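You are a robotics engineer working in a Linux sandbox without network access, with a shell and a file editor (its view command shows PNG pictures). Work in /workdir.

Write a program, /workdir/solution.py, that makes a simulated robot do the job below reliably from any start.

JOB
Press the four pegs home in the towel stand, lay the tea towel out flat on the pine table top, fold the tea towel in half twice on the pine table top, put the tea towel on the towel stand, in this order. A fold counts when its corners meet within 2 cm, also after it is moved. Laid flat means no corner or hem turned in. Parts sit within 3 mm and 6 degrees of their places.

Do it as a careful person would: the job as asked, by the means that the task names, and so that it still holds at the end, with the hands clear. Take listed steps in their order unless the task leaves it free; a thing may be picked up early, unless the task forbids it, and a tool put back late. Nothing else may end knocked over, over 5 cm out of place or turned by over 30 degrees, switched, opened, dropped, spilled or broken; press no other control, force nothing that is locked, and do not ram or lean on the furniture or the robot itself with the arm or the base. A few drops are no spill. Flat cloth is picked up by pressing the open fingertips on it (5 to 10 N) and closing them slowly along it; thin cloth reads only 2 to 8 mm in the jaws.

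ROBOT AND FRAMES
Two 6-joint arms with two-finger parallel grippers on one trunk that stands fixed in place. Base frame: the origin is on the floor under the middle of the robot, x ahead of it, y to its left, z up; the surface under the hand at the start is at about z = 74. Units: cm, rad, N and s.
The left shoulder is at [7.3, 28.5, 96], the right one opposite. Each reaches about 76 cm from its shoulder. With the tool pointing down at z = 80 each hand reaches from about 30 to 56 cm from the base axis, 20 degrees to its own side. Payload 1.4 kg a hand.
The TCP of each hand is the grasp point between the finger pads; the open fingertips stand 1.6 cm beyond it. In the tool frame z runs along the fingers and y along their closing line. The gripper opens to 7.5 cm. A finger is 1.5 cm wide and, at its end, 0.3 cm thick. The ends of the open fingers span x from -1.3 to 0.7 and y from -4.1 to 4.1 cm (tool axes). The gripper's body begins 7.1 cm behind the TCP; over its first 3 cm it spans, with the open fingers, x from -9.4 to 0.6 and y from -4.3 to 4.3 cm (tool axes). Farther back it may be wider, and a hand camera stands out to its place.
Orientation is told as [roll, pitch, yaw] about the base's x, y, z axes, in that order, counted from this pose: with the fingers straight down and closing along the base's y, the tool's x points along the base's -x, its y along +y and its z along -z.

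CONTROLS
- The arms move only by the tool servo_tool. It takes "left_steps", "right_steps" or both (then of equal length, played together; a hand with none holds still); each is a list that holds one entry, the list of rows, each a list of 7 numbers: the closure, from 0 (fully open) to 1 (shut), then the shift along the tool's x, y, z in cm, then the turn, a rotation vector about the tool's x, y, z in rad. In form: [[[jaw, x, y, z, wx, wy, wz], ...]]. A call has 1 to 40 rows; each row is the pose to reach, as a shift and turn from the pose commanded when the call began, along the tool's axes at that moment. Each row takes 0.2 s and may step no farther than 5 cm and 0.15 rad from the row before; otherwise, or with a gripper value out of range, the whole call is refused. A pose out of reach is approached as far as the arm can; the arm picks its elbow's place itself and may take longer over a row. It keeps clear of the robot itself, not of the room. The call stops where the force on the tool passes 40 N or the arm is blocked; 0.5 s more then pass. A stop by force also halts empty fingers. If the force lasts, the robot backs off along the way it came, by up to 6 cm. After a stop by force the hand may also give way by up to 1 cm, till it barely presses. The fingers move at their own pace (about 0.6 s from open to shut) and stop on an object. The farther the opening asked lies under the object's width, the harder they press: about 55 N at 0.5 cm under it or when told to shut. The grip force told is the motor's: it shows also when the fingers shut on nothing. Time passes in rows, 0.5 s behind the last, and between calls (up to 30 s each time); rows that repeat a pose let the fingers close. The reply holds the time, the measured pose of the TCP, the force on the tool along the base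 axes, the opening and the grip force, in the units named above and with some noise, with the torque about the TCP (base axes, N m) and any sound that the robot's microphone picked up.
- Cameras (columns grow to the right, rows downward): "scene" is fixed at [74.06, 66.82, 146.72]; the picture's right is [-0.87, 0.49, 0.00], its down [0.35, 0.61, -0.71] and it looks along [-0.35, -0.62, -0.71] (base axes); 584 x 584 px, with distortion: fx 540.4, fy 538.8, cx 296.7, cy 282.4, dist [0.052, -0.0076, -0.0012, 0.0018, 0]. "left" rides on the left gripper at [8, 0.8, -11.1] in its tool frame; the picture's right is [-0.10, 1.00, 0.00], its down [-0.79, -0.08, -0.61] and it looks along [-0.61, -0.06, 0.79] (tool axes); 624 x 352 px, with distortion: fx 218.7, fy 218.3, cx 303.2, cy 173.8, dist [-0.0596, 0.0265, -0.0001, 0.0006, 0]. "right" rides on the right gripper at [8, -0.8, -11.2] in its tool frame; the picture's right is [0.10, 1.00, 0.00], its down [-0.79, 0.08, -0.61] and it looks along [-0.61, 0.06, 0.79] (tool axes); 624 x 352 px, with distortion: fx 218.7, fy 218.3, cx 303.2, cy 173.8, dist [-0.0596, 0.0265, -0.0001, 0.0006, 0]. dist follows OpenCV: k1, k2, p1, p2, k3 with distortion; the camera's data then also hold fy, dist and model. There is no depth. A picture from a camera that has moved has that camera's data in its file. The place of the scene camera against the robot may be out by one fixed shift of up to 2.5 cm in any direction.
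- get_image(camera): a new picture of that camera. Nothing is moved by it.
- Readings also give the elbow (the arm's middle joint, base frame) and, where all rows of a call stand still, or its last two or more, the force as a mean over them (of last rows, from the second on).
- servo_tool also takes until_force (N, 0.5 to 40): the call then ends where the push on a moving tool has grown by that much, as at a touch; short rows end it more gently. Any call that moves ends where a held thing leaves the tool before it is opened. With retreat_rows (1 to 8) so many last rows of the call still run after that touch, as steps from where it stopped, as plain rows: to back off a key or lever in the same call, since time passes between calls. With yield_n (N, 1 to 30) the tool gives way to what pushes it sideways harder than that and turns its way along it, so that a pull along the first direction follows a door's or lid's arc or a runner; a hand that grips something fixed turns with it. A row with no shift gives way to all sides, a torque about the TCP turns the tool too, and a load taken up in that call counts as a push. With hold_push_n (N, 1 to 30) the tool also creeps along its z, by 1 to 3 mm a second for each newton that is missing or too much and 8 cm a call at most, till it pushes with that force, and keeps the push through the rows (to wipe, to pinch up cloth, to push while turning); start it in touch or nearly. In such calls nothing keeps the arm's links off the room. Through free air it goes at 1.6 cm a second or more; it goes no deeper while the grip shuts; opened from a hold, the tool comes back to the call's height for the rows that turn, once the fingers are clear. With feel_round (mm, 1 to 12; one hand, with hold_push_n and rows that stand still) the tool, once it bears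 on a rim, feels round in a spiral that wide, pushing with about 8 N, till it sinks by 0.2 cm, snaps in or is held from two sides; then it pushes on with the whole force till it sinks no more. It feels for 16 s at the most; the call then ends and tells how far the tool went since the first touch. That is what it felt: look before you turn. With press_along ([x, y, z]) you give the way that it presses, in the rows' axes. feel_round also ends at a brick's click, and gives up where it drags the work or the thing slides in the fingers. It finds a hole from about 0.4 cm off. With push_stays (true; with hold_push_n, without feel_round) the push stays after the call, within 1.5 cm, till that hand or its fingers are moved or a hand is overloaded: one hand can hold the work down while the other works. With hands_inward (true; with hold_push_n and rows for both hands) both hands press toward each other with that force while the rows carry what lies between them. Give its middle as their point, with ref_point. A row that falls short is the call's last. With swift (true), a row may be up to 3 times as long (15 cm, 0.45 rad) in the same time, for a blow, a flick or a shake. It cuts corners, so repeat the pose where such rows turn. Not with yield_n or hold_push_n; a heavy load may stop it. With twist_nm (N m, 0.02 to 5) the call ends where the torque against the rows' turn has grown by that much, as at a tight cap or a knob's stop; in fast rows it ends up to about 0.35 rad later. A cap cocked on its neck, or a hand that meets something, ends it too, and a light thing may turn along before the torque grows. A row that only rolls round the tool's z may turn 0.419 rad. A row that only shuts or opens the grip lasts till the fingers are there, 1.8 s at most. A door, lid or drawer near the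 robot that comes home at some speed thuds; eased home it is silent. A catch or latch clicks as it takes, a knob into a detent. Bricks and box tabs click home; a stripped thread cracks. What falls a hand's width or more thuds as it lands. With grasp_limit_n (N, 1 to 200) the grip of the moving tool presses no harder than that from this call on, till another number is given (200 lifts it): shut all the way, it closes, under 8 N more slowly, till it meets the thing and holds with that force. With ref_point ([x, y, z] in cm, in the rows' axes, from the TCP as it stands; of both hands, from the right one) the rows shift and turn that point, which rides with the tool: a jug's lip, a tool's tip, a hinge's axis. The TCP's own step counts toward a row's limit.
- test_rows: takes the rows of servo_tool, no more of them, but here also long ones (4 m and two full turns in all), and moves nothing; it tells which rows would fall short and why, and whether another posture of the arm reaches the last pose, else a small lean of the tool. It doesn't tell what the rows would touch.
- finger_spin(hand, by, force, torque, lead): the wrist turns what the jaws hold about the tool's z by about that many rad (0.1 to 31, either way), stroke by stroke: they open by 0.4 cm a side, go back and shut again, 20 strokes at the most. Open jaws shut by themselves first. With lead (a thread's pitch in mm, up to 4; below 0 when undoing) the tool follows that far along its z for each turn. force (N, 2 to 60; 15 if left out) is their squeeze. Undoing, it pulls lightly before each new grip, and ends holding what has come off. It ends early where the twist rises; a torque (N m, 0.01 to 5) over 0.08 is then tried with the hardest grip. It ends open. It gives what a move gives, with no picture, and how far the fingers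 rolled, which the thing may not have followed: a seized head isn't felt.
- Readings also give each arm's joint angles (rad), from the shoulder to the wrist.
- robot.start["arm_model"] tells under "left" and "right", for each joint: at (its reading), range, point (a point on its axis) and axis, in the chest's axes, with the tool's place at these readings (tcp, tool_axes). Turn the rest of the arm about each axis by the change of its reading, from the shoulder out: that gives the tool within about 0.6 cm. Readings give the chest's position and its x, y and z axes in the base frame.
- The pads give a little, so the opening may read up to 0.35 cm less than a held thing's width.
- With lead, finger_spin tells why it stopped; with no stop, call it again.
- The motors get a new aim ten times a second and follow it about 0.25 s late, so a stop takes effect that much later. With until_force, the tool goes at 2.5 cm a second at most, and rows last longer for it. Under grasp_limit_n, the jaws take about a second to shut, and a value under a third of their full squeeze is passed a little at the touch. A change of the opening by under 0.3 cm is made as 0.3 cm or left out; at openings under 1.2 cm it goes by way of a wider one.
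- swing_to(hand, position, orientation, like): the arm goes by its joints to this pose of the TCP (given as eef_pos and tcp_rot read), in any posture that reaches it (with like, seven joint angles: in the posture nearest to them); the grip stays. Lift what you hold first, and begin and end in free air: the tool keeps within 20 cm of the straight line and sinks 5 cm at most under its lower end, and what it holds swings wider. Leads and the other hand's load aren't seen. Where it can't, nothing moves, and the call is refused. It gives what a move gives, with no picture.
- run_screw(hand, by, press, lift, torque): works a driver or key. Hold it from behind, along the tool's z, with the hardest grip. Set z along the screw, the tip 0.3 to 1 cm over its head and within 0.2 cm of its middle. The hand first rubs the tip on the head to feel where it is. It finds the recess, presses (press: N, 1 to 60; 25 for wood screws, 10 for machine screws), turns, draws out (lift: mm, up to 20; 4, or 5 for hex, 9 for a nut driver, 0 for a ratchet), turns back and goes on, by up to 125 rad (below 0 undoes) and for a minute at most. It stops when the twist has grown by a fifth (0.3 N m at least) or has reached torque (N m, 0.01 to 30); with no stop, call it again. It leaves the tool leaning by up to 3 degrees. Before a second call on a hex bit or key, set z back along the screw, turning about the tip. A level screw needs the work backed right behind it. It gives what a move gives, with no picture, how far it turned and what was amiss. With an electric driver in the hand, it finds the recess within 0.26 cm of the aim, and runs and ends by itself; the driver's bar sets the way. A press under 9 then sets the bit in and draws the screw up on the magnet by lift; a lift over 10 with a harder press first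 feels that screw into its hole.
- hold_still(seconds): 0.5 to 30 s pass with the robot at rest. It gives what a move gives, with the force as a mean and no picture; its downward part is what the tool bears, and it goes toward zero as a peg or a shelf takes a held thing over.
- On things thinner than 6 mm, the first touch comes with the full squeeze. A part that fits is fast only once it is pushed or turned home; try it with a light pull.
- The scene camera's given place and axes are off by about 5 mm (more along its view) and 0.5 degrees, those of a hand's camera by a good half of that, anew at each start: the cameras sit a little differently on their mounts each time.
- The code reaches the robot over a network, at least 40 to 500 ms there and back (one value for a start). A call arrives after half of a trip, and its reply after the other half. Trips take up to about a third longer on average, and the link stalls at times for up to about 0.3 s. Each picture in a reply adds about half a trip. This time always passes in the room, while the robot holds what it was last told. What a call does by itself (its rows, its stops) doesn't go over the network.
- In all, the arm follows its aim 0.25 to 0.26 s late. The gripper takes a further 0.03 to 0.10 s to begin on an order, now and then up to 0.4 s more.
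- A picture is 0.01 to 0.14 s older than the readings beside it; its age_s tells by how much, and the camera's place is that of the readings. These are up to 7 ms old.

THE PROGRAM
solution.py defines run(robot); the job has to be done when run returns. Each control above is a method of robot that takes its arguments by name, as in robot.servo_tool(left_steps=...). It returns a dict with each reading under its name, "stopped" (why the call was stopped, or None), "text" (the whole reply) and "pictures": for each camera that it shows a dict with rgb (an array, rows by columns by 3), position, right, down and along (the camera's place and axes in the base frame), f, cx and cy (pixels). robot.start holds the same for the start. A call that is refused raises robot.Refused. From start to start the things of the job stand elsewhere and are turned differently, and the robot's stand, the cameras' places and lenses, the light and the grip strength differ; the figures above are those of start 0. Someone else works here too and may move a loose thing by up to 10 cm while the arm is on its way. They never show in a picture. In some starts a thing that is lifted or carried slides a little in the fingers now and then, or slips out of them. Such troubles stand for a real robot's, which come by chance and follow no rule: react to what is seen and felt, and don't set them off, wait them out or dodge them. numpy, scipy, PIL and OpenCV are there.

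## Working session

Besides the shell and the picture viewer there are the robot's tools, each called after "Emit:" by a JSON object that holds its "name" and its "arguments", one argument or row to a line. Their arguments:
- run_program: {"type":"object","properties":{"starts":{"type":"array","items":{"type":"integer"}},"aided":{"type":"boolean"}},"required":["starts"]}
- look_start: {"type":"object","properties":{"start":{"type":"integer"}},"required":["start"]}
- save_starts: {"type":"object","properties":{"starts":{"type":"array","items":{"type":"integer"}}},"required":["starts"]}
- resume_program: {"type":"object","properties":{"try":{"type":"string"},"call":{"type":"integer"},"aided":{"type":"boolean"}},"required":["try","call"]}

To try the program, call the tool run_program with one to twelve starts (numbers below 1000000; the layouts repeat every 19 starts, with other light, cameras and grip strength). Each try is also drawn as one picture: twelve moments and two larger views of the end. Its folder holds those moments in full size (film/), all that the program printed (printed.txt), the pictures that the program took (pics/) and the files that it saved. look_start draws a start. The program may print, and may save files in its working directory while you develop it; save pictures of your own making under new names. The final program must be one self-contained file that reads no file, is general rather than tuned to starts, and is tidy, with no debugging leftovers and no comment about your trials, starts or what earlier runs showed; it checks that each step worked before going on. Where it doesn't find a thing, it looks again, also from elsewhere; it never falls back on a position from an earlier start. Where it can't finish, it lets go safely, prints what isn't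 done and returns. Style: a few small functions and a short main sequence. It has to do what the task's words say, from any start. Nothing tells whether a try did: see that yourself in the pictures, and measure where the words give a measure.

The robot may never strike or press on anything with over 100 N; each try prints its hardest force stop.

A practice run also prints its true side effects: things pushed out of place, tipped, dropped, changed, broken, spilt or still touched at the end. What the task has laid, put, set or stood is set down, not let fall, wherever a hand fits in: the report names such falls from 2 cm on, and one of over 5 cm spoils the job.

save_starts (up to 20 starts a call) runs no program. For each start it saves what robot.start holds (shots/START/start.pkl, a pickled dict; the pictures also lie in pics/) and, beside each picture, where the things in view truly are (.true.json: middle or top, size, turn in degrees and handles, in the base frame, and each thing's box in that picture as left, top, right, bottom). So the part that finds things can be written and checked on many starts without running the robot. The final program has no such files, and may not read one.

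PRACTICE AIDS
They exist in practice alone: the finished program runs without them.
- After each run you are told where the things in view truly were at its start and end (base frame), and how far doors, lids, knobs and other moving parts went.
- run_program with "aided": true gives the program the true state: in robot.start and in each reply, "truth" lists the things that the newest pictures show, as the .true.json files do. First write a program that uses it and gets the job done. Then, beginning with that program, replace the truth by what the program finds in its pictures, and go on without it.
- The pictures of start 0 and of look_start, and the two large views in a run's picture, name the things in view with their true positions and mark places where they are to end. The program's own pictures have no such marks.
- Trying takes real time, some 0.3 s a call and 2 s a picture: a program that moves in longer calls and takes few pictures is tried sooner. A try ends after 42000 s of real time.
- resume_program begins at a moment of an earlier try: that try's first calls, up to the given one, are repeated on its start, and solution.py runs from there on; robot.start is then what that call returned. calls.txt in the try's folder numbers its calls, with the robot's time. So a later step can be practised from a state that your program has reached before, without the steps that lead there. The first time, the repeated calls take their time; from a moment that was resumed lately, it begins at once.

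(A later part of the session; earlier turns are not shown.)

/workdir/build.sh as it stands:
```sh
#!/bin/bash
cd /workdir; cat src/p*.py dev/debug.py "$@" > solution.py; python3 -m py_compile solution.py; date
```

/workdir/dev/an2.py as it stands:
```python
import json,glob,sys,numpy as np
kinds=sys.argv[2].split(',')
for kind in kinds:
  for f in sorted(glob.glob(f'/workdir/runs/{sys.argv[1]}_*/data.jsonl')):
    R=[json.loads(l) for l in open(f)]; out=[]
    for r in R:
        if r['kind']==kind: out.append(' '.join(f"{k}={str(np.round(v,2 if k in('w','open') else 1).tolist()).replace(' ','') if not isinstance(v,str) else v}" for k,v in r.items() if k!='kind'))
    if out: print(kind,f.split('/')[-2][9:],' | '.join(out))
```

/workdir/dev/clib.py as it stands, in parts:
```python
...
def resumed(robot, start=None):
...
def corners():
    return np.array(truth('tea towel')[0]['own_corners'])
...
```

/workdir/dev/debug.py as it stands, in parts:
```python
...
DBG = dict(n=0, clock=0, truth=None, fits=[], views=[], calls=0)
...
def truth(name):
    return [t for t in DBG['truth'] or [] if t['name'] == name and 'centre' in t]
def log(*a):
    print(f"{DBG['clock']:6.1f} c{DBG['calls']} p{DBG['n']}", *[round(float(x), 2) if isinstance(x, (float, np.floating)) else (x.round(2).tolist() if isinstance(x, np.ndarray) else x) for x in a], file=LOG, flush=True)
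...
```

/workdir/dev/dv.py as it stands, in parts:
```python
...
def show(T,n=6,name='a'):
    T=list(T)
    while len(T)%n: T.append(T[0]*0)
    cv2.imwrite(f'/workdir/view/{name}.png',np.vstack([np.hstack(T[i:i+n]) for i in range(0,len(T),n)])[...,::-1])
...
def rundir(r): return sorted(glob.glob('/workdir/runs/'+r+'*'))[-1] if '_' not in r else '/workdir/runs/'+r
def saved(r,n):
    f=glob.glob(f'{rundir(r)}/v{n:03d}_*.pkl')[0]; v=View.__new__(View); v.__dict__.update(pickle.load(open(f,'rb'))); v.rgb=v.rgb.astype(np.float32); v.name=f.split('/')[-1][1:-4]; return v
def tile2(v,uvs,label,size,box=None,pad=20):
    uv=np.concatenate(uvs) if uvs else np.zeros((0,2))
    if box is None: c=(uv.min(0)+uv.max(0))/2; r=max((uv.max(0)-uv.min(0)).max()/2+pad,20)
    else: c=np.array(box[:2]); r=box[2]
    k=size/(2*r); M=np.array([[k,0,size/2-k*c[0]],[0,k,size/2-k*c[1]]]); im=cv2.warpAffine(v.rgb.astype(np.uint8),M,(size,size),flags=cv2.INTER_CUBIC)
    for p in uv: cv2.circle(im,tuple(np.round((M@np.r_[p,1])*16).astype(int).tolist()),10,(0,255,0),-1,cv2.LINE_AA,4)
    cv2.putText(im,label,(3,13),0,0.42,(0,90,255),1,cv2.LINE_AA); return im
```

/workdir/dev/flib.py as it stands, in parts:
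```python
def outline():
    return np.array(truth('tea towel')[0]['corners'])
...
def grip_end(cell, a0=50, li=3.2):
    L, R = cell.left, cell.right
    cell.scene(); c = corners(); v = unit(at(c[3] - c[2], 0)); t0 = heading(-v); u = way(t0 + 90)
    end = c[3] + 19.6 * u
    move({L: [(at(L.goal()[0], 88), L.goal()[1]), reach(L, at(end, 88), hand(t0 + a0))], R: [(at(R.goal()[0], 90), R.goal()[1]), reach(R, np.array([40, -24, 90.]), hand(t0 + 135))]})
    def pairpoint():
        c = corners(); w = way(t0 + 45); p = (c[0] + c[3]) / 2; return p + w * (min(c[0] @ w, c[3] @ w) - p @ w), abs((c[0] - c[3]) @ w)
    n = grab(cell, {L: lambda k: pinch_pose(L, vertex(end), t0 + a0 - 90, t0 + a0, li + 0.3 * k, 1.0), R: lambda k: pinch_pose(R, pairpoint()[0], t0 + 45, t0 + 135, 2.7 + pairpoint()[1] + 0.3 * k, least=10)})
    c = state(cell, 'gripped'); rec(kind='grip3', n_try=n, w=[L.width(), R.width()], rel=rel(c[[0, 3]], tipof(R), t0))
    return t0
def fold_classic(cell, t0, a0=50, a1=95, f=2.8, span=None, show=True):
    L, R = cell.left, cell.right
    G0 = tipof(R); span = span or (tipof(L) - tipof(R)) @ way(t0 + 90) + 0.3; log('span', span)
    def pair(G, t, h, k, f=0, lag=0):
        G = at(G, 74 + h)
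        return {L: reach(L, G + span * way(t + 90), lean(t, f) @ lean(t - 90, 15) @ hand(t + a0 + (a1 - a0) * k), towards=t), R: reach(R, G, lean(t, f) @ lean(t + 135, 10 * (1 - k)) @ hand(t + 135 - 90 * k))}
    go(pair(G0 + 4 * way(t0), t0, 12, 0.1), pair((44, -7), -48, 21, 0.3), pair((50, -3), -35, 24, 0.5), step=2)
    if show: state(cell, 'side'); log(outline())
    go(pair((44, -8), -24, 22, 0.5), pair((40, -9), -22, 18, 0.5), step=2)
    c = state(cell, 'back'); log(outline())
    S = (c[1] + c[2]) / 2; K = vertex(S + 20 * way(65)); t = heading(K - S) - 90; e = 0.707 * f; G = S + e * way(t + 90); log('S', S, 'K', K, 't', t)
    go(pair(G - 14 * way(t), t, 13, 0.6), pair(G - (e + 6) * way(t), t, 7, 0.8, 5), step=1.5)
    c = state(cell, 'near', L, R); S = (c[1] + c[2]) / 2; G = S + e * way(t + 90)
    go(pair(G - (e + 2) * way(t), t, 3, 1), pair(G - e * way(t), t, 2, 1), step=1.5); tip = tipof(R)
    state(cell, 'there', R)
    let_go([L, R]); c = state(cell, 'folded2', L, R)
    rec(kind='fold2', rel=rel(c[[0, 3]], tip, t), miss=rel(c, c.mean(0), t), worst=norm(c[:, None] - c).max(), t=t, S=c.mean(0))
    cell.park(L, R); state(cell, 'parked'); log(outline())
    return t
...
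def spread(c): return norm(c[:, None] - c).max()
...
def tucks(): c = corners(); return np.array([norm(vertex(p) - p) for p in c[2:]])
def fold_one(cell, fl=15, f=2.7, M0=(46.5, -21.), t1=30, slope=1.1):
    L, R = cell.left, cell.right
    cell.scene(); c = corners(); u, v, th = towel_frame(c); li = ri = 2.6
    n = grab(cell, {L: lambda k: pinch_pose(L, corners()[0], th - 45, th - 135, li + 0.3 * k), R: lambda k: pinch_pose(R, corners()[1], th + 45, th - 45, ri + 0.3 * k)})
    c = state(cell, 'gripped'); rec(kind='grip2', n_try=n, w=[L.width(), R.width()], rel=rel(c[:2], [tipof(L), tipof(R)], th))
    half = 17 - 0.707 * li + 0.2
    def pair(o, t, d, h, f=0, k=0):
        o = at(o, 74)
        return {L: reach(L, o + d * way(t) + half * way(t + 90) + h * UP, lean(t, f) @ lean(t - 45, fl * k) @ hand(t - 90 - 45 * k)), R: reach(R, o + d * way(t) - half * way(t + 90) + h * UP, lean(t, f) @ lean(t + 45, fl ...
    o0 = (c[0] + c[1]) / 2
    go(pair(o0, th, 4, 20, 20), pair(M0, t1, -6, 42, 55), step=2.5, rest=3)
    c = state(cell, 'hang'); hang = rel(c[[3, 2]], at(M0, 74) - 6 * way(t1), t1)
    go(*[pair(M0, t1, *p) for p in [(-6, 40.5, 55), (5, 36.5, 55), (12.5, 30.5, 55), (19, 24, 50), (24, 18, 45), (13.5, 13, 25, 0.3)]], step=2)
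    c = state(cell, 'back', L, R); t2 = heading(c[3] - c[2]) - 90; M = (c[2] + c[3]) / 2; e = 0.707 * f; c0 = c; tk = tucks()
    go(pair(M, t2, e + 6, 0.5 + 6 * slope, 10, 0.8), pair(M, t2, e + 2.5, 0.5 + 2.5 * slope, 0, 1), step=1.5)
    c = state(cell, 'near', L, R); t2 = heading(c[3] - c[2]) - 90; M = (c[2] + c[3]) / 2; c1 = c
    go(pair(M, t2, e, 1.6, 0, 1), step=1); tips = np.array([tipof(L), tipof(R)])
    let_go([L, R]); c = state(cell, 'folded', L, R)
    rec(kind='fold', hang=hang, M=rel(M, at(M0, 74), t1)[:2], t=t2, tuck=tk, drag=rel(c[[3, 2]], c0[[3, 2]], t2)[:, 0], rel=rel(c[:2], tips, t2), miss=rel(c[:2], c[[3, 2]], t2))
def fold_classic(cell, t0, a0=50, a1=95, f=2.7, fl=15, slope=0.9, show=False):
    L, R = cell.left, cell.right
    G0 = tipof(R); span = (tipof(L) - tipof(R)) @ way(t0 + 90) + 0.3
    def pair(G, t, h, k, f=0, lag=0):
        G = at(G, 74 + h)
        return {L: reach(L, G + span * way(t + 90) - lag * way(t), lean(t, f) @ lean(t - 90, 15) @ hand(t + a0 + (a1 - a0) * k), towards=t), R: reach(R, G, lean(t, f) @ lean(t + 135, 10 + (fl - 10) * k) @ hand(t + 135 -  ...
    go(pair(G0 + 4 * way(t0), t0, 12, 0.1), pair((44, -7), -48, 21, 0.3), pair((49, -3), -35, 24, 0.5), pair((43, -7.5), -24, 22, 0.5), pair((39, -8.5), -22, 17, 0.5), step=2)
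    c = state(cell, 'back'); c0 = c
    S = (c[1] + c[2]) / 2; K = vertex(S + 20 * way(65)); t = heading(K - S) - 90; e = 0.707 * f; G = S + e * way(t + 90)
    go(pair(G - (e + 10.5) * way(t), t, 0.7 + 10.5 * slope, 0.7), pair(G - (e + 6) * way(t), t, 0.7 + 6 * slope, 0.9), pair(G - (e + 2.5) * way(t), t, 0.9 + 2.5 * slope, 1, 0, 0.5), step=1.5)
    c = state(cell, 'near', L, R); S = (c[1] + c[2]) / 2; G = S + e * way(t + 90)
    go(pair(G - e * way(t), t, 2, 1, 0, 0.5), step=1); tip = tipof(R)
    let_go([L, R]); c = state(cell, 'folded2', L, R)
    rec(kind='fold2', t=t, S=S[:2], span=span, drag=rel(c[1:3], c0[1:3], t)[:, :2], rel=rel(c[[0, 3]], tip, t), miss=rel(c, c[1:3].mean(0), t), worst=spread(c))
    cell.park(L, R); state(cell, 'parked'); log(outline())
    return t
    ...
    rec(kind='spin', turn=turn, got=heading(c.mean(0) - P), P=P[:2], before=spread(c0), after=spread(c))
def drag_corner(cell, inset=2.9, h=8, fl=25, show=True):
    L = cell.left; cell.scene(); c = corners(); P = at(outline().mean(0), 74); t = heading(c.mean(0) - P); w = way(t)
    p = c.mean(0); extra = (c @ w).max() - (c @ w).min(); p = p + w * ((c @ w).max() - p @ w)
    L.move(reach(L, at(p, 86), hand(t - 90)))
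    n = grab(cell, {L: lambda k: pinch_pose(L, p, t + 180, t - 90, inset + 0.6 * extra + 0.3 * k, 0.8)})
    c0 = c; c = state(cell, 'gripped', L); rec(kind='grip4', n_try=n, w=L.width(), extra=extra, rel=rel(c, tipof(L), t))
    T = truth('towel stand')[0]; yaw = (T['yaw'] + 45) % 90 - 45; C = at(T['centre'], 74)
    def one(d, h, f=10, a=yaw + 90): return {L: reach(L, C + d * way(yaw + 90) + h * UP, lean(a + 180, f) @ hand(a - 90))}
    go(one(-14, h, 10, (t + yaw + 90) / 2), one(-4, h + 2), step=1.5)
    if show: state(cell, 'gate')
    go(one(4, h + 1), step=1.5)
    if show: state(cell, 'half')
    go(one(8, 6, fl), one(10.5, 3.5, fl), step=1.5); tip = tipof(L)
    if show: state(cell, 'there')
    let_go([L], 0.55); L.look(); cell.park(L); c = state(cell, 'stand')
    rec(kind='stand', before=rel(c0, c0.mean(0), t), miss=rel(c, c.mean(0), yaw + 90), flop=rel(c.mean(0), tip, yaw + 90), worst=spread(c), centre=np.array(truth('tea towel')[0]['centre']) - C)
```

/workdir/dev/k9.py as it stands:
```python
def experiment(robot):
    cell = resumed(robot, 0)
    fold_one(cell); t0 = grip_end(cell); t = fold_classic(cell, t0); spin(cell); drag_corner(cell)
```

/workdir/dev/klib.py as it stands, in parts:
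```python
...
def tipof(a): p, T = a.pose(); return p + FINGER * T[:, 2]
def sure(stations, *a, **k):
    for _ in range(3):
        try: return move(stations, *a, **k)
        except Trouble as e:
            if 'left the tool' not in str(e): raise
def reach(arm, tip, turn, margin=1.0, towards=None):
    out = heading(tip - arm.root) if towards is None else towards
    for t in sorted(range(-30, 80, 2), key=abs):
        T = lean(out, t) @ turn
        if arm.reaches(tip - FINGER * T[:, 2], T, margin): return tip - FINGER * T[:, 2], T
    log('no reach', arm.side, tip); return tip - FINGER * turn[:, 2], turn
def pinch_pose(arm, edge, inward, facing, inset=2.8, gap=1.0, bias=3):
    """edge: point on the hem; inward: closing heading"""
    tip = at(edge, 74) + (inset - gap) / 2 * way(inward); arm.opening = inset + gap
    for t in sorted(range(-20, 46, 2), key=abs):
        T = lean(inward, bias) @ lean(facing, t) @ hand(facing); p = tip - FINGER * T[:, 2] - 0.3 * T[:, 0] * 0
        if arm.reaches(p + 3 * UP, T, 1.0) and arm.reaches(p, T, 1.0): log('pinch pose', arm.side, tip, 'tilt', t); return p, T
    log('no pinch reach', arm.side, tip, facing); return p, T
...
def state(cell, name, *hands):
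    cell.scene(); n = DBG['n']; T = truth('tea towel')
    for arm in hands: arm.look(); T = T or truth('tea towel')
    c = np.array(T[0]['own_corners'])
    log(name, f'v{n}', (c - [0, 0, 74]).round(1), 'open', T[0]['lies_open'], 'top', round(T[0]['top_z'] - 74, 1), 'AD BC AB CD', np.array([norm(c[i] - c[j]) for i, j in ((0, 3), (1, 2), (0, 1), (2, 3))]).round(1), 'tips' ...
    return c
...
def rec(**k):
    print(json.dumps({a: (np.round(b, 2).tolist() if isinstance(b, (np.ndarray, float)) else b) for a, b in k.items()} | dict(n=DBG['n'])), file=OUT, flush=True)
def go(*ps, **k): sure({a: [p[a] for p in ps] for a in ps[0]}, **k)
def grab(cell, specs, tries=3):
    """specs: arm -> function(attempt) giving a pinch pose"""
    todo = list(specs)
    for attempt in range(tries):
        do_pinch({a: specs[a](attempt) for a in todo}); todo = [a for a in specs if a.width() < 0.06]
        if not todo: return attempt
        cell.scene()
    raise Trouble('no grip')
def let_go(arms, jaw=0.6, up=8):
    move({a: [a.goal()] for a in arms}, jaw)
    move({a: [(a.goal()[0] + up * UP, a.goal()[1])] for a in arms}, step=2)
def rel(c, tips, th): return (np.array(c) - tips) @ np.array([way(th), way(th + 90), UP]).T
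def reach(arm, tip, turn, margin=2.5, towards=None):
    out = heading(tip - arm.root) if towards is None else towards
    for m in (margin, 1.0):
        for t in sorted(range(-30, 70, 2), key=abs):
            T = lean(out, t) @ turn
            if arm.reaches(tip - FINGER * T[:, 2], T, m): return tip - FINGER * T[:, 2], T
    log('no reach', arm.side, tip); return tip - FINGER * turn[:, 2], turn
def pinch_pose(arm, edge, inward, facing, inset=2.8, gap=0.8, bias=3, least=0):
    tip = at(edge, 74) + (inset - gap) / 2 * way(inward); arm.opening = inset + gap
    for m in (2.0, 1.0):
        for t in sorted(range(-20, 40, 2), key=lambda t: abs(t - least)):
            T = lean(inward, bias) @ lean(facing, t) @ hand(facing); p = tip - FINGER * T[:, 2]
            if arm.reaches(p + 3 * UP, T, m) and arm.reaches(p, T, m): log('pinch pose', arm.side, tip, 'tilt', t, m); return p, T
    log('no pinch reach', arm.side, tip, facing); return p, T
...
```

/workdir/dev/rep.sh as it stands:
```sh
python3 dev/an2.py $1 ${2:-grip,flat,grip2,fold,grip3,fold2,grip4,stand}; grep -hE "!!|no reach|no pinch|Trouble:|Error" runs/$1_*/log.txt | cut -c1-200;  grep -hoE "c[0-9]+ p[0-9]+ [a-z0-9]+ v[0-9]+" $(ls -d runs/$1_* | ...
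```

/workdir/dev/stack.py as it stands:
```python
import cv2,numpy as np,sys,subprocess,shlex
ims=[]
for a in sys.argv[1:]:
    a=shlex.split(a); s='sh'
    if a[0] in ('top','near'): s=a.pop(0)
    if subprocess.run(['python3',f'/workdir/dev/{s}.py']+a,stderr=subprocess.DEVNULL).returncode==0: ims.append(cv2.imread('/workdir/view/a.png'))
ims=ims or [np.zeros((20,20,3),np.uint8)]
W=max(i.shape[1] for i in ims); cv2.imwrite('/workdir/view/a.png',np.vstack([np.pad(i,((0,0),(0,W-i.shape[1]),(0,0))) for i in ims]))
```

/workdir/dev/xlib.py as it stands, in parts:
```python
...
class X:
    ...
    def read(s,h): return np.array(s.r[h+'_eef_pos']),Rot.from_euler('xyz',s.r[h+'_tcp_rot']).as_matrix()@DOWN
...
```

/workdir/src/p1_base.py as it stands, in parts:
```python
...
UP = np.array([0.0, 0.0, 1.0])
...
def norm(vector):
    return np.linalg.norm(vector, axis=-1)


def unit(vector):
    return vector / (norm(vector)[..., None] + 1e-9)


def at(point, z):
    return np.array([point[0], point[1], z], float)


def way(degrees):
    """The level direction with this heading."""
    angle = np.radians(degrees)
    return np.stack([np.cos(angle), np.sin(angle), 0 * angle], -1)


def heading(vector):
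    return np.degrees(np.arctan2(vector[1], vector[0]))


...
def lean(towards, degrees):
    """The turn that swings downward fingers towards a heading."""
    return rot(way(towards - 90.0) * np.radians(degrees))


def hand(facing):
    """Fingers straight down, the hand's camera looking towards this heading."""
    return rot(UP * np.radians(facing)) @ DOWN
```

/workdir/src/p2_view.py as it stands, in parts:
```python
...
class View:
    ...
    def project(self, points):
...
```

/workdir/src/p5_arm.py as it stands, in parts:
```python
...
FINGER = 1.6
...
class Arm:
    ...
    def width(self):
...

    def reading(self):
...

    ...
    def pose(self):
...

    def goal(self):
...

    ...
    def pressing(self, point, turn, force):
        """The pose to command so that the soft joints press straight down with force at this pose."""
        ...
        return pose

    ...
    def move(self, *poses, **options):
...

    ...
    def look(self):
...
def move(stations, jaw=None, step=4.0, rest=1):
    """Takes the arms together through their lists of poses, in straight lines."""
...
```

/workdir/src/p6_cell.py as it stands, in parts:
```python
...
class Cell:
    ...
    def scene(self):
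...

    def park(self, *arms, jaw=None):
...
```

```bash
cd /workdir && python3 dev/stack.py "top 039 10,22,24 300 30,80,-40,16" "039 8,9,11,12,18,21,27 170 table"; grep -E "gripped v14|pinched|folded v" runs/039_start0/log.txt | cut -c1-250
```

```text
 296.4 c6 p1 pinched [0.18, 0.18] [0.17, 0.18] land [-0.4, -0.1, 0.3] [-0.4, -0.7, -0.0]
 317.9 c23 p12 folded v10 [[38.5, -7.6, 1.7], [54.8, -36.1, 0.4], [54.5, -36.7, 0.1], [37.9, -7.0, 0.1]] open 0.53 top 2.0 AD BC AB CD [1.8, 0.7, 32.9, 34.0] tips [40.4, -7.5, 9.6] [55.4, -34.4, 9.4] [2.97, 2.97]
 341.0 c29 p13 pinched [0.27, 0.24] [0.27, 0.24] land [-0.3, 0.0, 0.5] [0.1, -0.6, 0.2]
 341.0 c30 p14 gripped v14 [[40.4, -7.5, 4.9], [52.9, -34.6, 0.4], [53.0, -35.5, 0.1], [39.1, -7.4, 1.5]] open 0.5 top 4.9 AD BC AB CD [3.6, 1.0, 30.2, 31.4] tips [53.6, -0.1, 3.0] [40.4, -7.7, 2.7] [0.27, 0.24]
 399.1 c61 p25 pinched [0.27] [0.27] land [-0.2, 0.0, 0.3]
```

View /workdir/view/a.png

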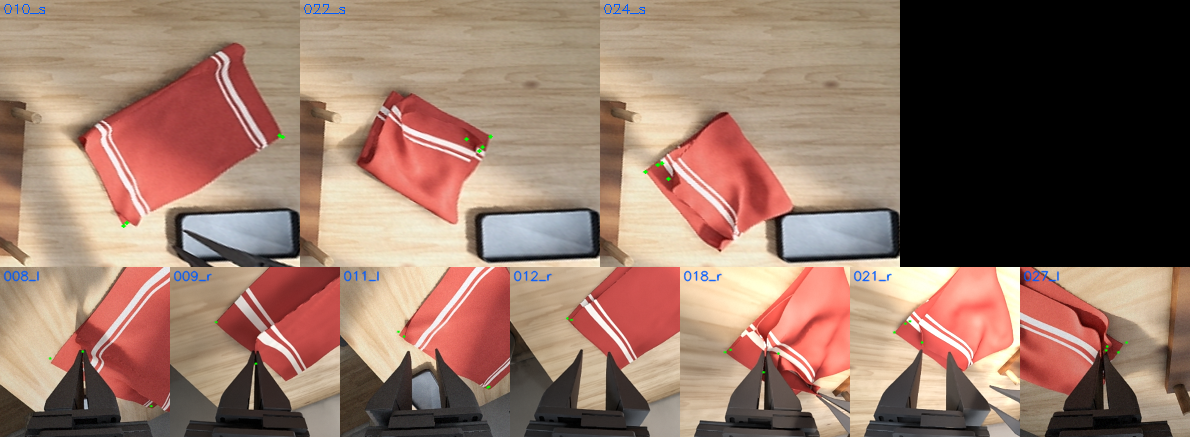

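```bash
cd /workdir
python3 - <<'EOF'
import re
s=open('/workdir/dev/flib.py').read()
s=s.replace("def fold_one(cell, fl=15,","""def slip_out(arms, jaw=0.72, back=3.5):
    move({a: [a.goal()] for a in arms}, jaw)
    def path(a):
        p, T = a.goal(); y = T[:, 1] * np.sign(-T[2, 1]); out = unit(at(y, 0))
        return [(p + back * out + 0.6 * UP, T), (p + back * out + 7 * UP, T)]
    move({a: path(a) for a in arms}, step=1.5)
def fold_one(cell, fl=38,""")
s=s.replace("""    let_go([L, R]); c = state(cell, 'folded', L, R)
    rec(kind='fold', hang""","""    slip_out([L, R]); c = state(cell, 'folded', L, R)
    rec(kind='fold', hang""")
s=s.replace("def fold_classic(cell, t0, a0=50, a1=95, f=2.7, fl=15,","def fold_classic(cell, t0, a0=50, a1=95, f=2.7, fl=38,")
s=s.replace("""    let_go([L, R]); c = state(cell, 'folded2', L, R)
    rec(kind='fold2', t=t""","""    let_go([L]); slip_out([R]); c = state(cell, 'folded2', L, R)
    rec(kind='fold2', t=t""")
s=s.replace("2.7 + pairpoint()[1] + 0.3 * k, least=10)","2.5 + 0.3 * k, bias=6, least=10)")
s+='''
def drag_ridge(cell, near=1.5, wide=5.5, h=8, show=True):
    L = cell.left; cell.scene(); c = corners(); P = at(outline().mean(0), 74); t = heading(c.mean(0) - P); w = way(t)
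    p = c.mean(0); p = p + w * ((c @ w).min() - p @ w) - near * w
    L.move(reach(L, at(p, 86), hand(t - 90)))
    n = grab(cell, {L: lambda k: pinch_pose(L, p, t + 180, t - 90, wide, 0, bias=0)})
    c0 = c; c = state(cell, 'gripped', L); rec(kind='grip4', n_try=n, w=L.width(), rel=rel(c, tipof(L), t))
    T = truth('towel stand')[0]; yaw = (T['yaw'] + 45) % 90 - 45; C = at(T['centre'], 74)
    def one(d, h, f=0, a=yaw + 90): return {L: reach(L, C + d * way(yaw + 90) + h * UP, lean(a + 180, f) @ hand(a - 90))}
    go(one(-14, h, 0, (t + yaw + 90) / 2), one(-4, h + 1), step=1.5)
    if show: state(cell, 'gate')
    go(one(3, h), step=1.5)
    if show: state(cell, 'half')
    go(one(7, 6), one(8.5, 4.5), one(8, 2.4), step=1.5); tip = tipof(L)
    if show: state(cell, 'there')
    let_go([L], 1 - wide / 7.5); L.look(); cell.park(L); c = state(cell, 'stand')
    rec(kind='stand', before=rel(c0, c0.mean(0), t), miss=rel(c, c.mean(0), yaw + 90), flop=rel(c.mean(0), tip, yaw + 90), worst=spread(c), centre=np.array(truth('tea towel')[0]['centre']) - C)
'''
open('/workdir/dev/flib.py','w').write(s)
EOF
sed -i 's/drag_corner/drag_ridge/' dev/k9.py; ./build.sh dev/clib.py dev/klib.py dev/flib.py dev/k9.py
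```

```text
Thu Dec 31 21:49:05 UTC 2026
```

Emit:
{"name": "resume_program", "arguments": {
  "try": "032_start0",
  "call": 197,
  "aided": true
}}

```text
start 0: the program ran to its end; ended at 321 s after 25 calls; force stops 0; side effects: none; picture: runs/040_start0/film.png
truly, at the start (base frame, cm): towel stand middle [47.8, 27.0, 74.8], turned -93.0 degrees; pine peg middle [35.9, -19.9, 77.4], turned -88.0 degrees; pine peg middle [36.2, -25.0, 77.4], turned -88.0 degrees; pine peg middle [36.4, -30.2, 77.4], turned -88.0 degrees; pine peg middle [36.6, -35.4, 77.4], turned -88.0 degrees; tea towel middle [58.4, -30.1, 75.2], its own corners [[44.1, -16.2, 74.1], [46.0, -40.5, 74.1], [71.2, -42.8, 74.1], [70.9, -19.5, 74.1]], 48% lying open; pine table top top [69.5, 40.0, 74.0], turned -90.0 degrees; towel stand top [47.8, 27.0, 75.7], turned -93.0 degrees; peg tray middle [36.3, -27.6, 74.6], turned -88.0 degrees
truly, at the end (base frame, cm): towel stand middle [47.9, 27.0, 74.8], turned -94.0 degrees; pine peg middle [59.3, 14.1, 77.5], turned -38.0 degrees; pine peg middle [34.9, 15.6, 77.5], turned -42.0 degrees; pine peg middle [60.8, 38.5, 77.5], turned 0.0 degrees; pine peg middle [36.4, 40.0, 77.5], turned 28.0 degrees; tea towel middle [54.5, -17.6, 74.2], its own corners [[38.1, -8.0, 75.4], [54.8, -36.4, 74.4], [54.4, -36.9, 74.1], [37.9, -7.2, 74.1]], 53% lying open; pine table top top [69.5, 40.0, 74.0], turned -90.0 degrees; towel stand top [47.9, 27.0, 75.7], turned -94.0 degrees; peg tray middle [36.3, -27.7, 74.6], turned -88.0 degrees
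<run_path>.Trouble: right hand out of reach, approached as far as the arm can
real s 89
```

```bash
cd /workdir && bash dev/rep.sh 040 grip2,fold,grip3,fold2,spin,grip4,stand; python3 dev/stack.py "top 040 10,22,24 270 30,80,-40,16" "top 040 28-32 220 30,70,0,45,76" "040 11,12,18,21,27,31 170 table"
```

```text
grip2 0 n_try=0 w=[0.15,0.18] rel=[[-0.2,0.3,0.1],[0.4,-0.5,1.1]] n=2
fold 0 hang=[[1.4,15.7,3.9],[1.8,-18.0,4.0]] M=[-0.8,-0.7] t=29.3 tuck=[0.0,0.0] drag=[0.0,-0.2] rel=[[-2.0,1.3,-1.1],[-1.4,-1.2,-2.0]] miss=[[-0.2,-0.8,1.3],[0.6,0.2,0.3]] n=12
 320.8 c25 p13   !! right hand out of reach, approached as far as the arm can row 2 (row 2: joint 4 at its end (1 is at the shoulder); short by 1.1 cm and 0.0 rad)
<run_path>.Trouble: right hand out of reach, approached as far as the arm can
c7 gripped v2;c9 hang v3;c13 back v4;c17 near v7;c23 folded v10;
```

View /workdir/view/a.png

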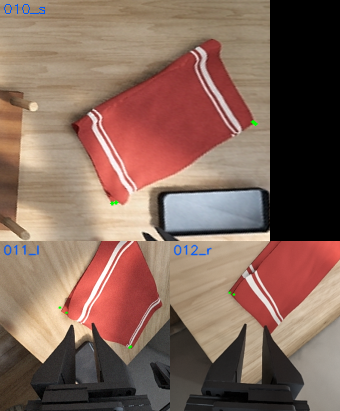

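```bash
cd /workdir && python3 - <<'EOF'
s=open('/workdir/dev/flib.py').read()
s=s.replace("""        return [(p + back * out + 0.6 * UP, T), (p + back * out + 7 * UP, T)]""","""        return [(p + back * out + 0.6 * UP, T), reach(a, p + back * out + 7 * UP, hand(heading(-T[:, 0])))]""")
s=s.replace("move({L: [(at(L.goal()[0], 88), L.goal()[1]), reach(L, at(end, 88), hand(t0 + a0))], R: [(at(R.goal()[0], 90), R.goal()[1]), reach(R, np.array([40, -24, 90.]), hand(t0 + 135))]})","move({L: [reach(L, at(end, 88), hand(t0 + a0))], R: [reach(R, np.array([42, -24, 88.]), hand(t0 + 135))]})")
open('/workdir/dev/flib.py','w').write(s)
EOF
sed -i 's/fold_one(cell); //' dev/k9.py; ./build.sh dev/clib.py dev/klib.py dev/flib.py dev/k9.py; tail -5 runs/040_start0/calls.txt | cut -c1-150
```

```text
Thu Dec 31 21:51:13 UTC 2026
218 318.5 s get_image
219 318.8 s get_image
220 319.1 s get_image
221 319.5 s get_image
222 320.8 s servo_tool
```

Emit:
{"name": "resume_program", "arguments": {
  "try": "040_start0",
  "call": 220,
  "aided": true
}}

```text
start 0: the program ran to its end; ended at 340 s after 11 calls; force stops 0; side effects: tea towel is still touched; picture: runs/041_start0/film.png
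truly, at the start (base frame, cm): towel stand middle [47.8, 27.0, 74.8], turned -93.0 degrees; pine peg middle [35.9, -19.9, 77.4], turned -88.0 degrees; pine peg middle [36.2, -25.0, 77.4], turned -88.0 degrees; pine peg middle [36.4, -30.2, 77.4], turned -88.0 degrees; pine peg middle [36.6, -35.4, 77.4], turned -88.0 degrees; tea towel middle [58.4, -30.1, 75.2], its own corners [[44.1, -16.2, 74.1], [46.0, -40.5, 74.1], [71.2, -42.8, 74.1], [70.9, -19.5, 74.1]], 48% lying open; pine table top top [69.5, 40.0, 74.0], turned -90.0 degrees; towel stand top [47.8, 27.0, 75.7], turned -93.0 degrees; peg tray middle [36.3, -27.6, 74.6], turned -88.0 degrees
truly, at the end (base frame, cm): towel stand middle [47.9, 27.0, 74.8], turned -94.0 degrees; pine peg middle [59.3, 14.1, 77.5], turned -38.0 degrees; pine peg middle [34.9, 15.6, 77.5], turned -42.0 degrees; pine peg middle [60.8, 38.5, 77.5], turned 0.0 degrees; pine peg middle [36.4, 40.0, 77.5], turned 28.0 degrees; tea towel middle [53.2, 1.4, 78.5], its own corners [[40.8, -7.7, 91.2], [54.3, -9.6, 74.4], [54.2, -10.2, 74.1], [44.2, 11.1, 74.1]], 31% lying open; pine table top top [69.5, 40.0, 74.0], turned -90.0 degrees; towel stand top [47.9, 27.0, 75.7], turned -94.0 degrees; peg tray middle [36.3, -27.7, 74.6], turned -88.0 degrees
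<run_path>.Trouble: left hand out of reach, approached as far as the arm can
real s 44
```

```bash
cd /workdir && bash dev/rep.sh 041 grip2,fold,grip3,fold2,spin,grip4,stand; python3 dev/stack.py "top 041 11,12,13 270 30,80,-40,16" "top 041 15,17-22 200 30,70,0,45,76" "041 7,9,10,16,20,21 170 table"
```

```text
grip3 0 n_try=0 w=[0.2,0.15] rel=[[0.1,-0.2,0.8],[-1.9,0.2,-2.9]] n=2
 338.6 c10 p3 no reach left [63.54, 10.72, 84.15]
 338.6 c10 p3 no reach left [65.96, 6.92, 80.1]
 338.6 c10 p3 no reach left [67.57, 4.39, 77.15]
 340.2 c11 p3   !! left hand out of reach, approached as far as the arm can row 2 (row 2: joint 4 at its end (1 is at the shoulder); short by 0.4 cm and 0.017 rad)
<run_path>.Trouble: left hand out of reach, approached as far as the arm can
c8 gripped v2;c10 back v3;
```

View /workdir/view/a.png

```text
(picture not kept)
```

```bash
cd /workdir && cat > dev/k10.py <<'EOF'
def watch(cell, arm, pose, w, idx, name, force=8, rows=4, viewer=None):
    p, T = pose; arm.jaw = 1 - arm.opening / 7.5
    arm.move((p + 5 * UP, T), (p + 2.5 * UP, T))
    arm.move((p + 0.5 * UP, T), arm.pressing(p - 0.3 * UP, T, force), step=1.5)
    def see(tag):
        arm.look(); c = corners()[idx]
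        if viewer: viewer.look()
        tip = tipof(arm); log(name, tag, f"v{DBG['n']}", 'w', arm.width(), 'tip', (tip - p - FINGER * T[:, 2]).round(1), 'roll', np.degrees(arm.pose()[1][2, 1]).round(1), rel(c, at(tip, 74), w).round(1))
    see('down')
    for j in np.linspace(arm.jaw, 1, rows + 1)[1:]:
        r = arm.robot.servo_tool(**{arm.side + '_steps': [[[j, 0, 0, 0, 0, 0, 0]]]}); arm.state = r; arm.jaw = j
        if r['stopped']: arm.command = arm.reading(); sure({arm: [arm.pressing(p - 0.3 * UP, T, force)]})
        see('close')
    sure({arm: [(p + 3 * UP, T)]}, step=2); see('up')
def experiment(robot):
    cell = resumed(robot, 0); L, R = cell.left, cell.right
    cell.scene(); c = corners(); t0 = heading(c[2] - c[3]); w = t0 + 45
    move({L: [reach(L, np.array([50, 10, 88.]), hand(-60))], R: [reach(R, np.array([42, -24, 88.]), hand(t0 + 135))]})
    f = w - 90; P = at(c[3], 74); L.move((P - 9 * way(f) + 3.0 * UP, lean(f, 30) @ hand(f)), jaw=0)
    L.move((P - 11 * way(f) + 3.5 * UP, lean(f, 38) @ hand(f)))
    watch(cell, R, pinch_pose(R, c[3], w, t0 + 135, 2.8, bias=6, least=10), w, [0, 3], 'pair', viewer=L)
EOF
python3 - <<'EOF'
s=open('/workdir/dev/k10.py').read()
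s=s.replace("    f = w - 90; P = at(c[3], 74); L.move((P - 9 * way(f) + 3.0 * UP, lean(f, 30) @ hand(f)), jaw=0)\n    L.move((P - 11 * way(f) + 3.5 * UP, lean(f, 38) @ hand(f)))\n","    f = w - 90; P = at(c[3], 74) + way(w); L.move((P - 12 * way(f) + 9 * UP, lean(f, 35) @ hand(f)), jaw=0)\n")
open('/workdir/dev/k10.py','w').write(s)
EOF
./build.sh dev/clib.py dev/klib.py dev/flib.py dev/k10.py
```

```text
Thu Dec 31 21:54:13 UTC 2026
```

Emit:
{"name": "resume_program", "arguments": {
  "try": "040_start0",
  "call": 220,
  "aided": true
}}

```text
start 0: the program ran to its end; ended at 328 s after 5 calls; force stops 0; side effects: none; picture: runs/042_start0/film.png
truly, at the start (base frame, cm): towel stand middle [47.8, 27.0, 74.8], turned -93.0 degrees; pine peg middle [35.9, -19.9, 77.4], turned -88.0 degrees; pine peg middle [36.2, -25.0, 77.4], turned -88.0 degrees; pine peg middle [36.4, -30.2, 77.4], turned -88.0 degrees; pine peg middle [36.6, -35.4, 77.4], turned -88.0 degrees; tea towel middle [58.4, -30.1, 75.2], its own corners [[44.1, -16.2, 74.1], [46.0, -40.5, 74.1], [71.2, -42.8, 74.1], [70.9, -19.5, 74.1]], 48% lying open; pine table top top [69.5, 40.0, 74.0], turned -90.0 degrees; towel stand top [47.8, 27.0, 75.7], turned -93.0 degrees; peg tray middle [36.3, -27.6, 74.6], turned -88.0 degrees
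truly, at the end (base frame, cm): towel stand middle [47.9, 27.0, 74.8], turned -94.0 degrees; pine peg middle [59.3, 14.1, 77.5], turned -38.0 degrees; pine peg middle [34.9, 15.6, 77.5], turned -42.0 degrees; pine peg middle [60.8, 38.5, 77.5], turned 0.0 degrees; pine peg middle [36.4, 40.0, 77.5], turned 28.0 degrees; tea towel middle [54.5, -17.6, 74.2], its own corners [[38.1, -8.0, 75.4], [54.8, -36.4, 74.4], [54.4, -36.9, 74.1], [37.9, -7.2, 74.1]], 53% lying open; pine table top top [69.5, 40.0, 74.0], turned -90.0 degrees; towel stand top [47.9, 27.0, 75.7], turned -94.0 degrees; peg tray middle [36.3, -27.7, 74.6], turned -88.0 degrees
<run_path>.Trouble: right hand out of reach, approached as far as the arm can
real s 5
```

```bash
cd /workdir && cut -c8-200 runs/042_start0/log.txt; cat > dev/zoom.py <<'EOF'
# zoom.py RUN ns size corner radius_cm : crop round a true own corner of the first picture
exec(open('/workdir/dev/dv.py').read())
r=sys.argv[1]; ns=[]
for p in sys.argv[2].split(','): a=list(map(int,p.split('-'))); ns+=range(a[0],a[-1]+1)
size=int(sys.argv[3]); k=int(sys.argv[4]); rad=float(sys.argv[5]); T=[]; P=None
for n in [n for n in ns if glob.glob(f"{rundir(r)}/v{n:03d}_*")]:
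    v=saved(r,n); t=[t for t in v.truth or [] if t['name']=='tea towel']
    c=np.array(t[0]['own_corners']) if t else None
    if P is None or len(sys.argv)>6: P=c[k]
    T.append(tile2(v,[v.project(c)] if t else [],v.name[:5],size,(*v.project(P),rad*v.focal[0]/norm(P-v.eye))))
show(T,min(len(T),1200//size))
EOF
sed -i "s/in ('top','near')/in ('top','near','zoom')/" dev/stack.py; python3 dev/stack.py "zoom 042 2,4,6,8,10,12 200 3 5" "zoom 042 3,5,7,9,11,13 200 3 5"
```

```text
c4 p1 pinch pose right [38.86, -7.47, 74.0] tilt 10 2.0
c5 p1   !! right hand out of reach, approached as far as the arm can row 6 (row 6: the arm would meet the other arm; short by 0.5 cm and 0.0 rad)
c5 p1 Traceback (most recent call last):
"solution.py", line 708, in run
periment if 'experiment' in globals() else _run)(Spy(robot))
~~~~~~~~~~~~~~~~~~~~~~~~~~~~~~~~~~~~~~~~~~~~~~~~^^^^^^^^^^^^
"solution.py", line 1111, in experiment
ch(cell, R, pinch_pose(R, c[3], w, t0 + 135, 2.8, bias=6, least=10), w, [0, 3], 'pair', viewer=L)
~~^^^^^^^^^^^^^^^^^^^^^^^^^^^^^^^^^^^^^^^^^^^^^^^^^^^^^^^^^^^^^^^^^^^^^^^^^^^^^^^^^^^^^^^^^^^^^^^
"solution.py", line 1094, in watch
.move((p + 5 * UP, T), (p + 2.5 * UP, T))
~~~~~^^^^^^^^^^^^^^^^^^^^^^^^^^^^^^^^^^^^
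"solution.py", line 374, in move
e({self: poses}, **options)
~^^^^^^^^^^^^^^^^^^^^^^^^^^
"solution.py", line 431, in move
y({arm: path[1:] + path[-1:] * rest for arm, path in paths.items()}, jaw)
~^^^^^^^^^^^^^^^^^^^^^^^^^^^^^^^^^^^^^^^^^^^^^^^^^^^^^^^^^^^^^^^^^^^^^^^^
"solution.py", line 416, in play
se Trouble(stopped)
th>.Trouble: right hand out of reach, approached as far as the arm can
```

View /workdir/view/a.png

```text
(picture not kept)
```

```bash
cd /workdir && sed -i 's/P - 12 \* way(f) + 9 \* UP, lean(f, 35)/P - 15.5 * way(f) + 7 * UP, lean(f, 38)/' dev/k10.py; ./build.sh dev/clib.py dev/klib.py dev/flib.py dev/k10.py
```

```text
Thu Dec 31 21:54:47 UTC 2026
```

Emit:
{"name": "resume_program", "arguments": {
  "try": "040_start0",
  "call": 220,
  "aided": true
}}

```text
start 0: the program ran to its end; ended at 340 s after 23 calls; force stops 0; side effects: tea towel is still touched; picture: runs/043_start0/film.png
truly, at the start (base frame, cm): towel stand middle [47.8, 27.0, 74.8], turned -93.0 degrees; pine peg middle [35.9, -19.9, 77.4], turned -88.0 degrees; pine peg middle [36.2, -25.0, 77.4], turned -88.0 degrees; pine peg middle [36.4, -30.2, 77.4], turned -88.0 degrees; pine peg middle [36.6, -35.4, 77.4], turned -88.0 degrees; tea towel middle [58.4, -30.1, 75.2], its own corners [[44.1, -16.2, 74.1], [46.0, -40.5, 74.1], [71.2, -42.8, 74.1], [70.9, -19.5, 74.1]], 48% lying open; pine table top top [69.5, 40.0, 74.0], turned -90.0 degrees; towel stand top [47.8, 27.0, 75.7], turned -93.0 degrees; peg tray middle [36.3, -27.6, 74.6], turned -88.0 degrees
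truly, at the end (base frame, cm): towel stand middle [47.9, 27.0, 74.8], turned -94.0 degrees; pine peg middle [59.3, 14.1, 77.5], turned -38.0 degrees; pine peg middle [34.9, 15.6, 77.5], turned -42.0 degrees; pine peg middle [60.8, 38.5, 77.5], turned 0.0 degrees; pine peg middle [36.4, 40.0, 77.5], turned 28.0 degrees; tea towel middle [52.7, -16.9, 74.4], its own corners [[38.8, -8.3, 78.0], [53.3, -35.5, 74.4], [53.1, -36.1, 74.1], [36.5, -6.9, 74.1]], 52% lying open; pine table top top [69.5, 40.0, 74.0], turned -90.0 degrees; towel stand top [47.9, 27.0, 75.7], turned -94.0 degrees; peg tray middle [36.3, -27.7, 74.6], turned -88.0 degrees
real s 36
```

```bash
cd /workdir && cut -c8-200 runs/043_start0/log.txt | head -12;  python3 dev/stack.py "zoom 043 2,4,6,8,10,12 200 3 5" "zoom 043 3,5,7,9,11,13 200 3 5"
```

```text
c4 p1 pinch pose right [38.86, -7.47, 74.0] tilt 10 2.0
c8 p3 pair down v3 w 3.57 tip [-0.1, -0.3, 0.3] roll -5.9 [[-0.7, -0.5, 0.8], [-1.0, 0.4, 0.1]]
c11 p5 pair close v5 w 2.69 tip [-0.4, -0.3, 0.2] roll -5.4 [[-1.2, -0.3, 0.6], [-1.2, 0.5, 0.1]]
c14 p7 pair close v7 w 1.69 tip [-0.3, -0.3, 0.2] roll -5.6 [[-0.7, -0.3, 1.1], [-1.1, 0.4, 0.1]]
c17 p9 pair close v9 w 0.8 tip [0.1, -0.4, 0.3] roll -6.5 [[-0.0, -0.3, 1.3], [-1.1, 0.2, 0.1]]
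c20 p11 pair close v11 w 0.18 tip [0.2, -0.4, 0.3] roll -6.8 [[-0.0, -0.3, 1.6], [-1.5, 0.1, 0.1]]
c23 p13 pair up v13 w 0.18 tip [0.1, -0.5, 2.9] roll -6.4 [[-0.0, -0.3, 4.0], [-2.6, 0.4, 0.1]]
```

View /workdir/view/a.png

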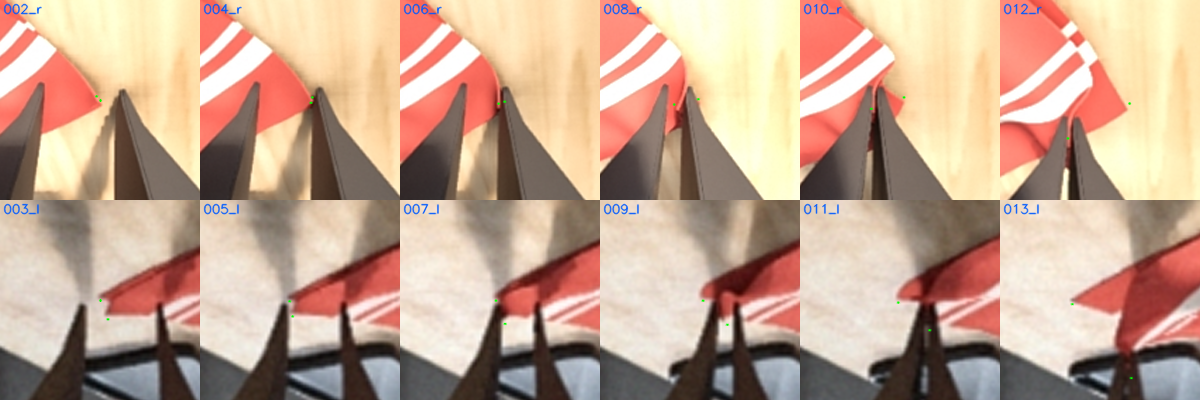

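```bash
cd /workdir && python3 - <<'EOF'
s=open('/workdir/dev/k10.py').read()
s=s[:s.index('def experiment')]+'''def experiment(robot):
    cell = resumed(robot, 0); L, R = cell.left, cell.right
    cell.scene(); c = corners(); t0 = heading(c[2] - c[3]); w = t0 + 45
    cell.park(L); R.move(reach(R, np.array([42, -24, 88.]), hand(t0 + 135)))
    watch(cell, R, pinch_pose(R, c[3], w, t0 + 135, 2.8, bias=12, least=0), w, [0, 3], 'pairAD')
    p, T = R.goal(); R.move((p - 1.5 * UP, lean(w, 25) @ T)); slip_out([R]); R.look(); c = corners(); log('after', c[0] - c[3])
    w = t0 + 135; R.move(reach(R, at(c[2], 84), hand(w - 90)))
    watch(cell, R, pinch_pose(R, c[2], w, w - 90, 2.8, bias=18, least=0), w, [1, 2], 'pairBC')
    p, T = R.goal(); R.move((p - 1.5 * UP, lean(w, 15) @ T)); slip_out([R]); R.look(); c = corners(); log('after', c[1] - c[2])
'''
open('/workdir/dev/k10.py','w').write(s)
EOF
./build.sh dev/clib.py dev/klib.py dev/flib.py dev/k10.py
```

```text
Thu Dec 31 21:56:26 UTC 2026
```

Emit:
{"name": "resume_program", "arguments": {
  "try": "040_start0",
  "call": 220,
  "aided": true
}}

```text
start 0: the program ran to its end; ended at 376 s after 40 calls; force stops 0; side effects: none; picture: runs/044_start0/film.png
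truly, at the start (base frame, cm): towel stand middle [47.8, 27.0, 74.8], turned -93.0 degrees; pine peg middle [35.9, -19.9, 77.4], turned -88.0 degrees; pine peg middle [36.2, -25.0, 77.4], turned -88.0 degrees; pine peg middle [36.4, -30.2, 77.4], turned -88.0 degrees; pine peg middle [36.6, -35.4, 77.4], turned -88.0 degrees; tea towel middle [58.4, -30.1, 75.2], its own corners [[44.1, -16.2, 74.1], [46.0, -40.5, 74.1], [71.2, -42.8, 74.1], [70.9, -19.5, 74.1]], 48% lying open; pine table top top [69.5, 40.0, 74.0], turned -90.0 degrees; towel stand top [47.8, 27.0, 75.7], turned -93.0 degrees; peg tray middle [36.3, -27.6, 74.6], turned -88.0 degrees
truly, at the end (base frame, cm): towel stand middle [47.9, 27.0, 74.8], turned -94.0 degrees; pine peg middle [59.3, 14.1, 77.5], turned -38.0 degrees; pine peg middle [34.9, 15.6, 77.5], turned -42.0 degrees; pine peg middle [60.8, 38.5, 77.5], turned 0.0 degrees; pine peg middle [36.4, 40.0, 77.5], turned 28.0 degrees; tea towel middle [53.7, -17.2, 74.2], its own corners [[37.0, -7.8, 74.3], [54.2, -36.2, 74.4], [53.8, -36.2, 74.1], [37.4, -7.0, 74.1]], 52% lying open; pine table top top [69.5, 40.0, 74.0], turned -90.0 degrees; towel stand top [47.9, 27.0, 75.7], turned -94.0 degrees; peg tray middle [36.3, -27.7, 74.6], turned -88.0 degrees
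real s 75
```

```bash
cd /workdir && cut -c8-200 runs/044_start0/log.txt | head -22;  python3 dev/stack.py "zoom 044 2-8 170 3 5" "zoom 044 9-15 170 2 5"
```

```text
c4 p1 pinch pose right [38.86, -7.47, 74.0] tilt 0 2.0
c7 p2 pairAD down v2 w 3.56 tip [-0.1, -0.1, 0.5] roll -12.0 [[-0.6, -0.6, 1.2], [-0.9, 0.1, 0.1]]
c9 p3 pairAD close v3 w 2.65 tip [-0.3, -0.1, 0.4] roll -11.4 [[-0.5, -0.6, 0.7], [-0.7, 0.2, 0.1]]
c11 p4 pairAD close v4 w 1.83 tip [-0.5, -0.1, 0.3] roll -11.2 [[-0.4, -0.5, 0.3], [-0.6, 0.3, 0.1]]
c13 p5 pairAD close v5 w 0.92 tip [-0.7, -0.1, 0.2] roll -11.2 [[-0.3, -0.5, 0.1], [-0.3, 0.3, 0.0]]
c15 p6 pairAD close v6 w 0.0 tip [-0.5, -0.1, 0.3] roll -11.7 [[0.1, -0.5, 0.1], [-0.2, 0.4, 0.0]]
c16 p6   !! servo_tool None stopped in row 4 (right hand): the held thing left the tool; the commanded pose is now the measured one
c18 p7 pairAD up v7 w 0.0 tip [0.0, -0.1, 2.8] roll -12.1 [[-1.7, -0.7, 0.3], [-1.6, 0.2, 0.1]]
c22 p8 after [-0.4, -0.8, 0.2]
c23 p8 pinch pose right [54.07, -35.54, 74.0] tilt 4 2.0
c26 p9 pairBC down v9 w 3.57 tip [-0.1, -0.1, 0.5] roll 17.4 [[-0.3, -0.3, 0.4], [-0.8, -0.0, 0.1]]
c28 p10 pairBC close v10 w 2.65 tip [-0.2, -0.3, 0.4] roll 16.9 [[-0.1, -0.3, 0.4], [-0.7, -0.1, 0.1]]
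c30 p11 pairBC close v11 w 1.82 tip [-0.2, -0.5, 0.2] roll 17.2 [[0.1, -0.3, 0.4], [-0.5, -0.0, 0.1]]
c32 p12 pairBC close v12 w 0.83 tip [-0.2, -0.5, 0.1] roll 17.0 [[0.1, -0.3, 0.2], [-0.3, -0.1, 0.1]]
c34 p13 pairBC close v13 w 0.0 tip [-0.2, -0.5, -0.1] roll 16.8 [[0.1, -0.3, 0.1], [-0.0, -0.0, 0.0]]
c36 p14 pairBC up v14 w 0.0 tip [-0.1, -0.2, 2.6] roll 17.5 [[-0.4, -0.4, 0.4], [-0.5, -0.0, 0.1]]
c40 p15 after [0.4, 0.0, 0.3]
```

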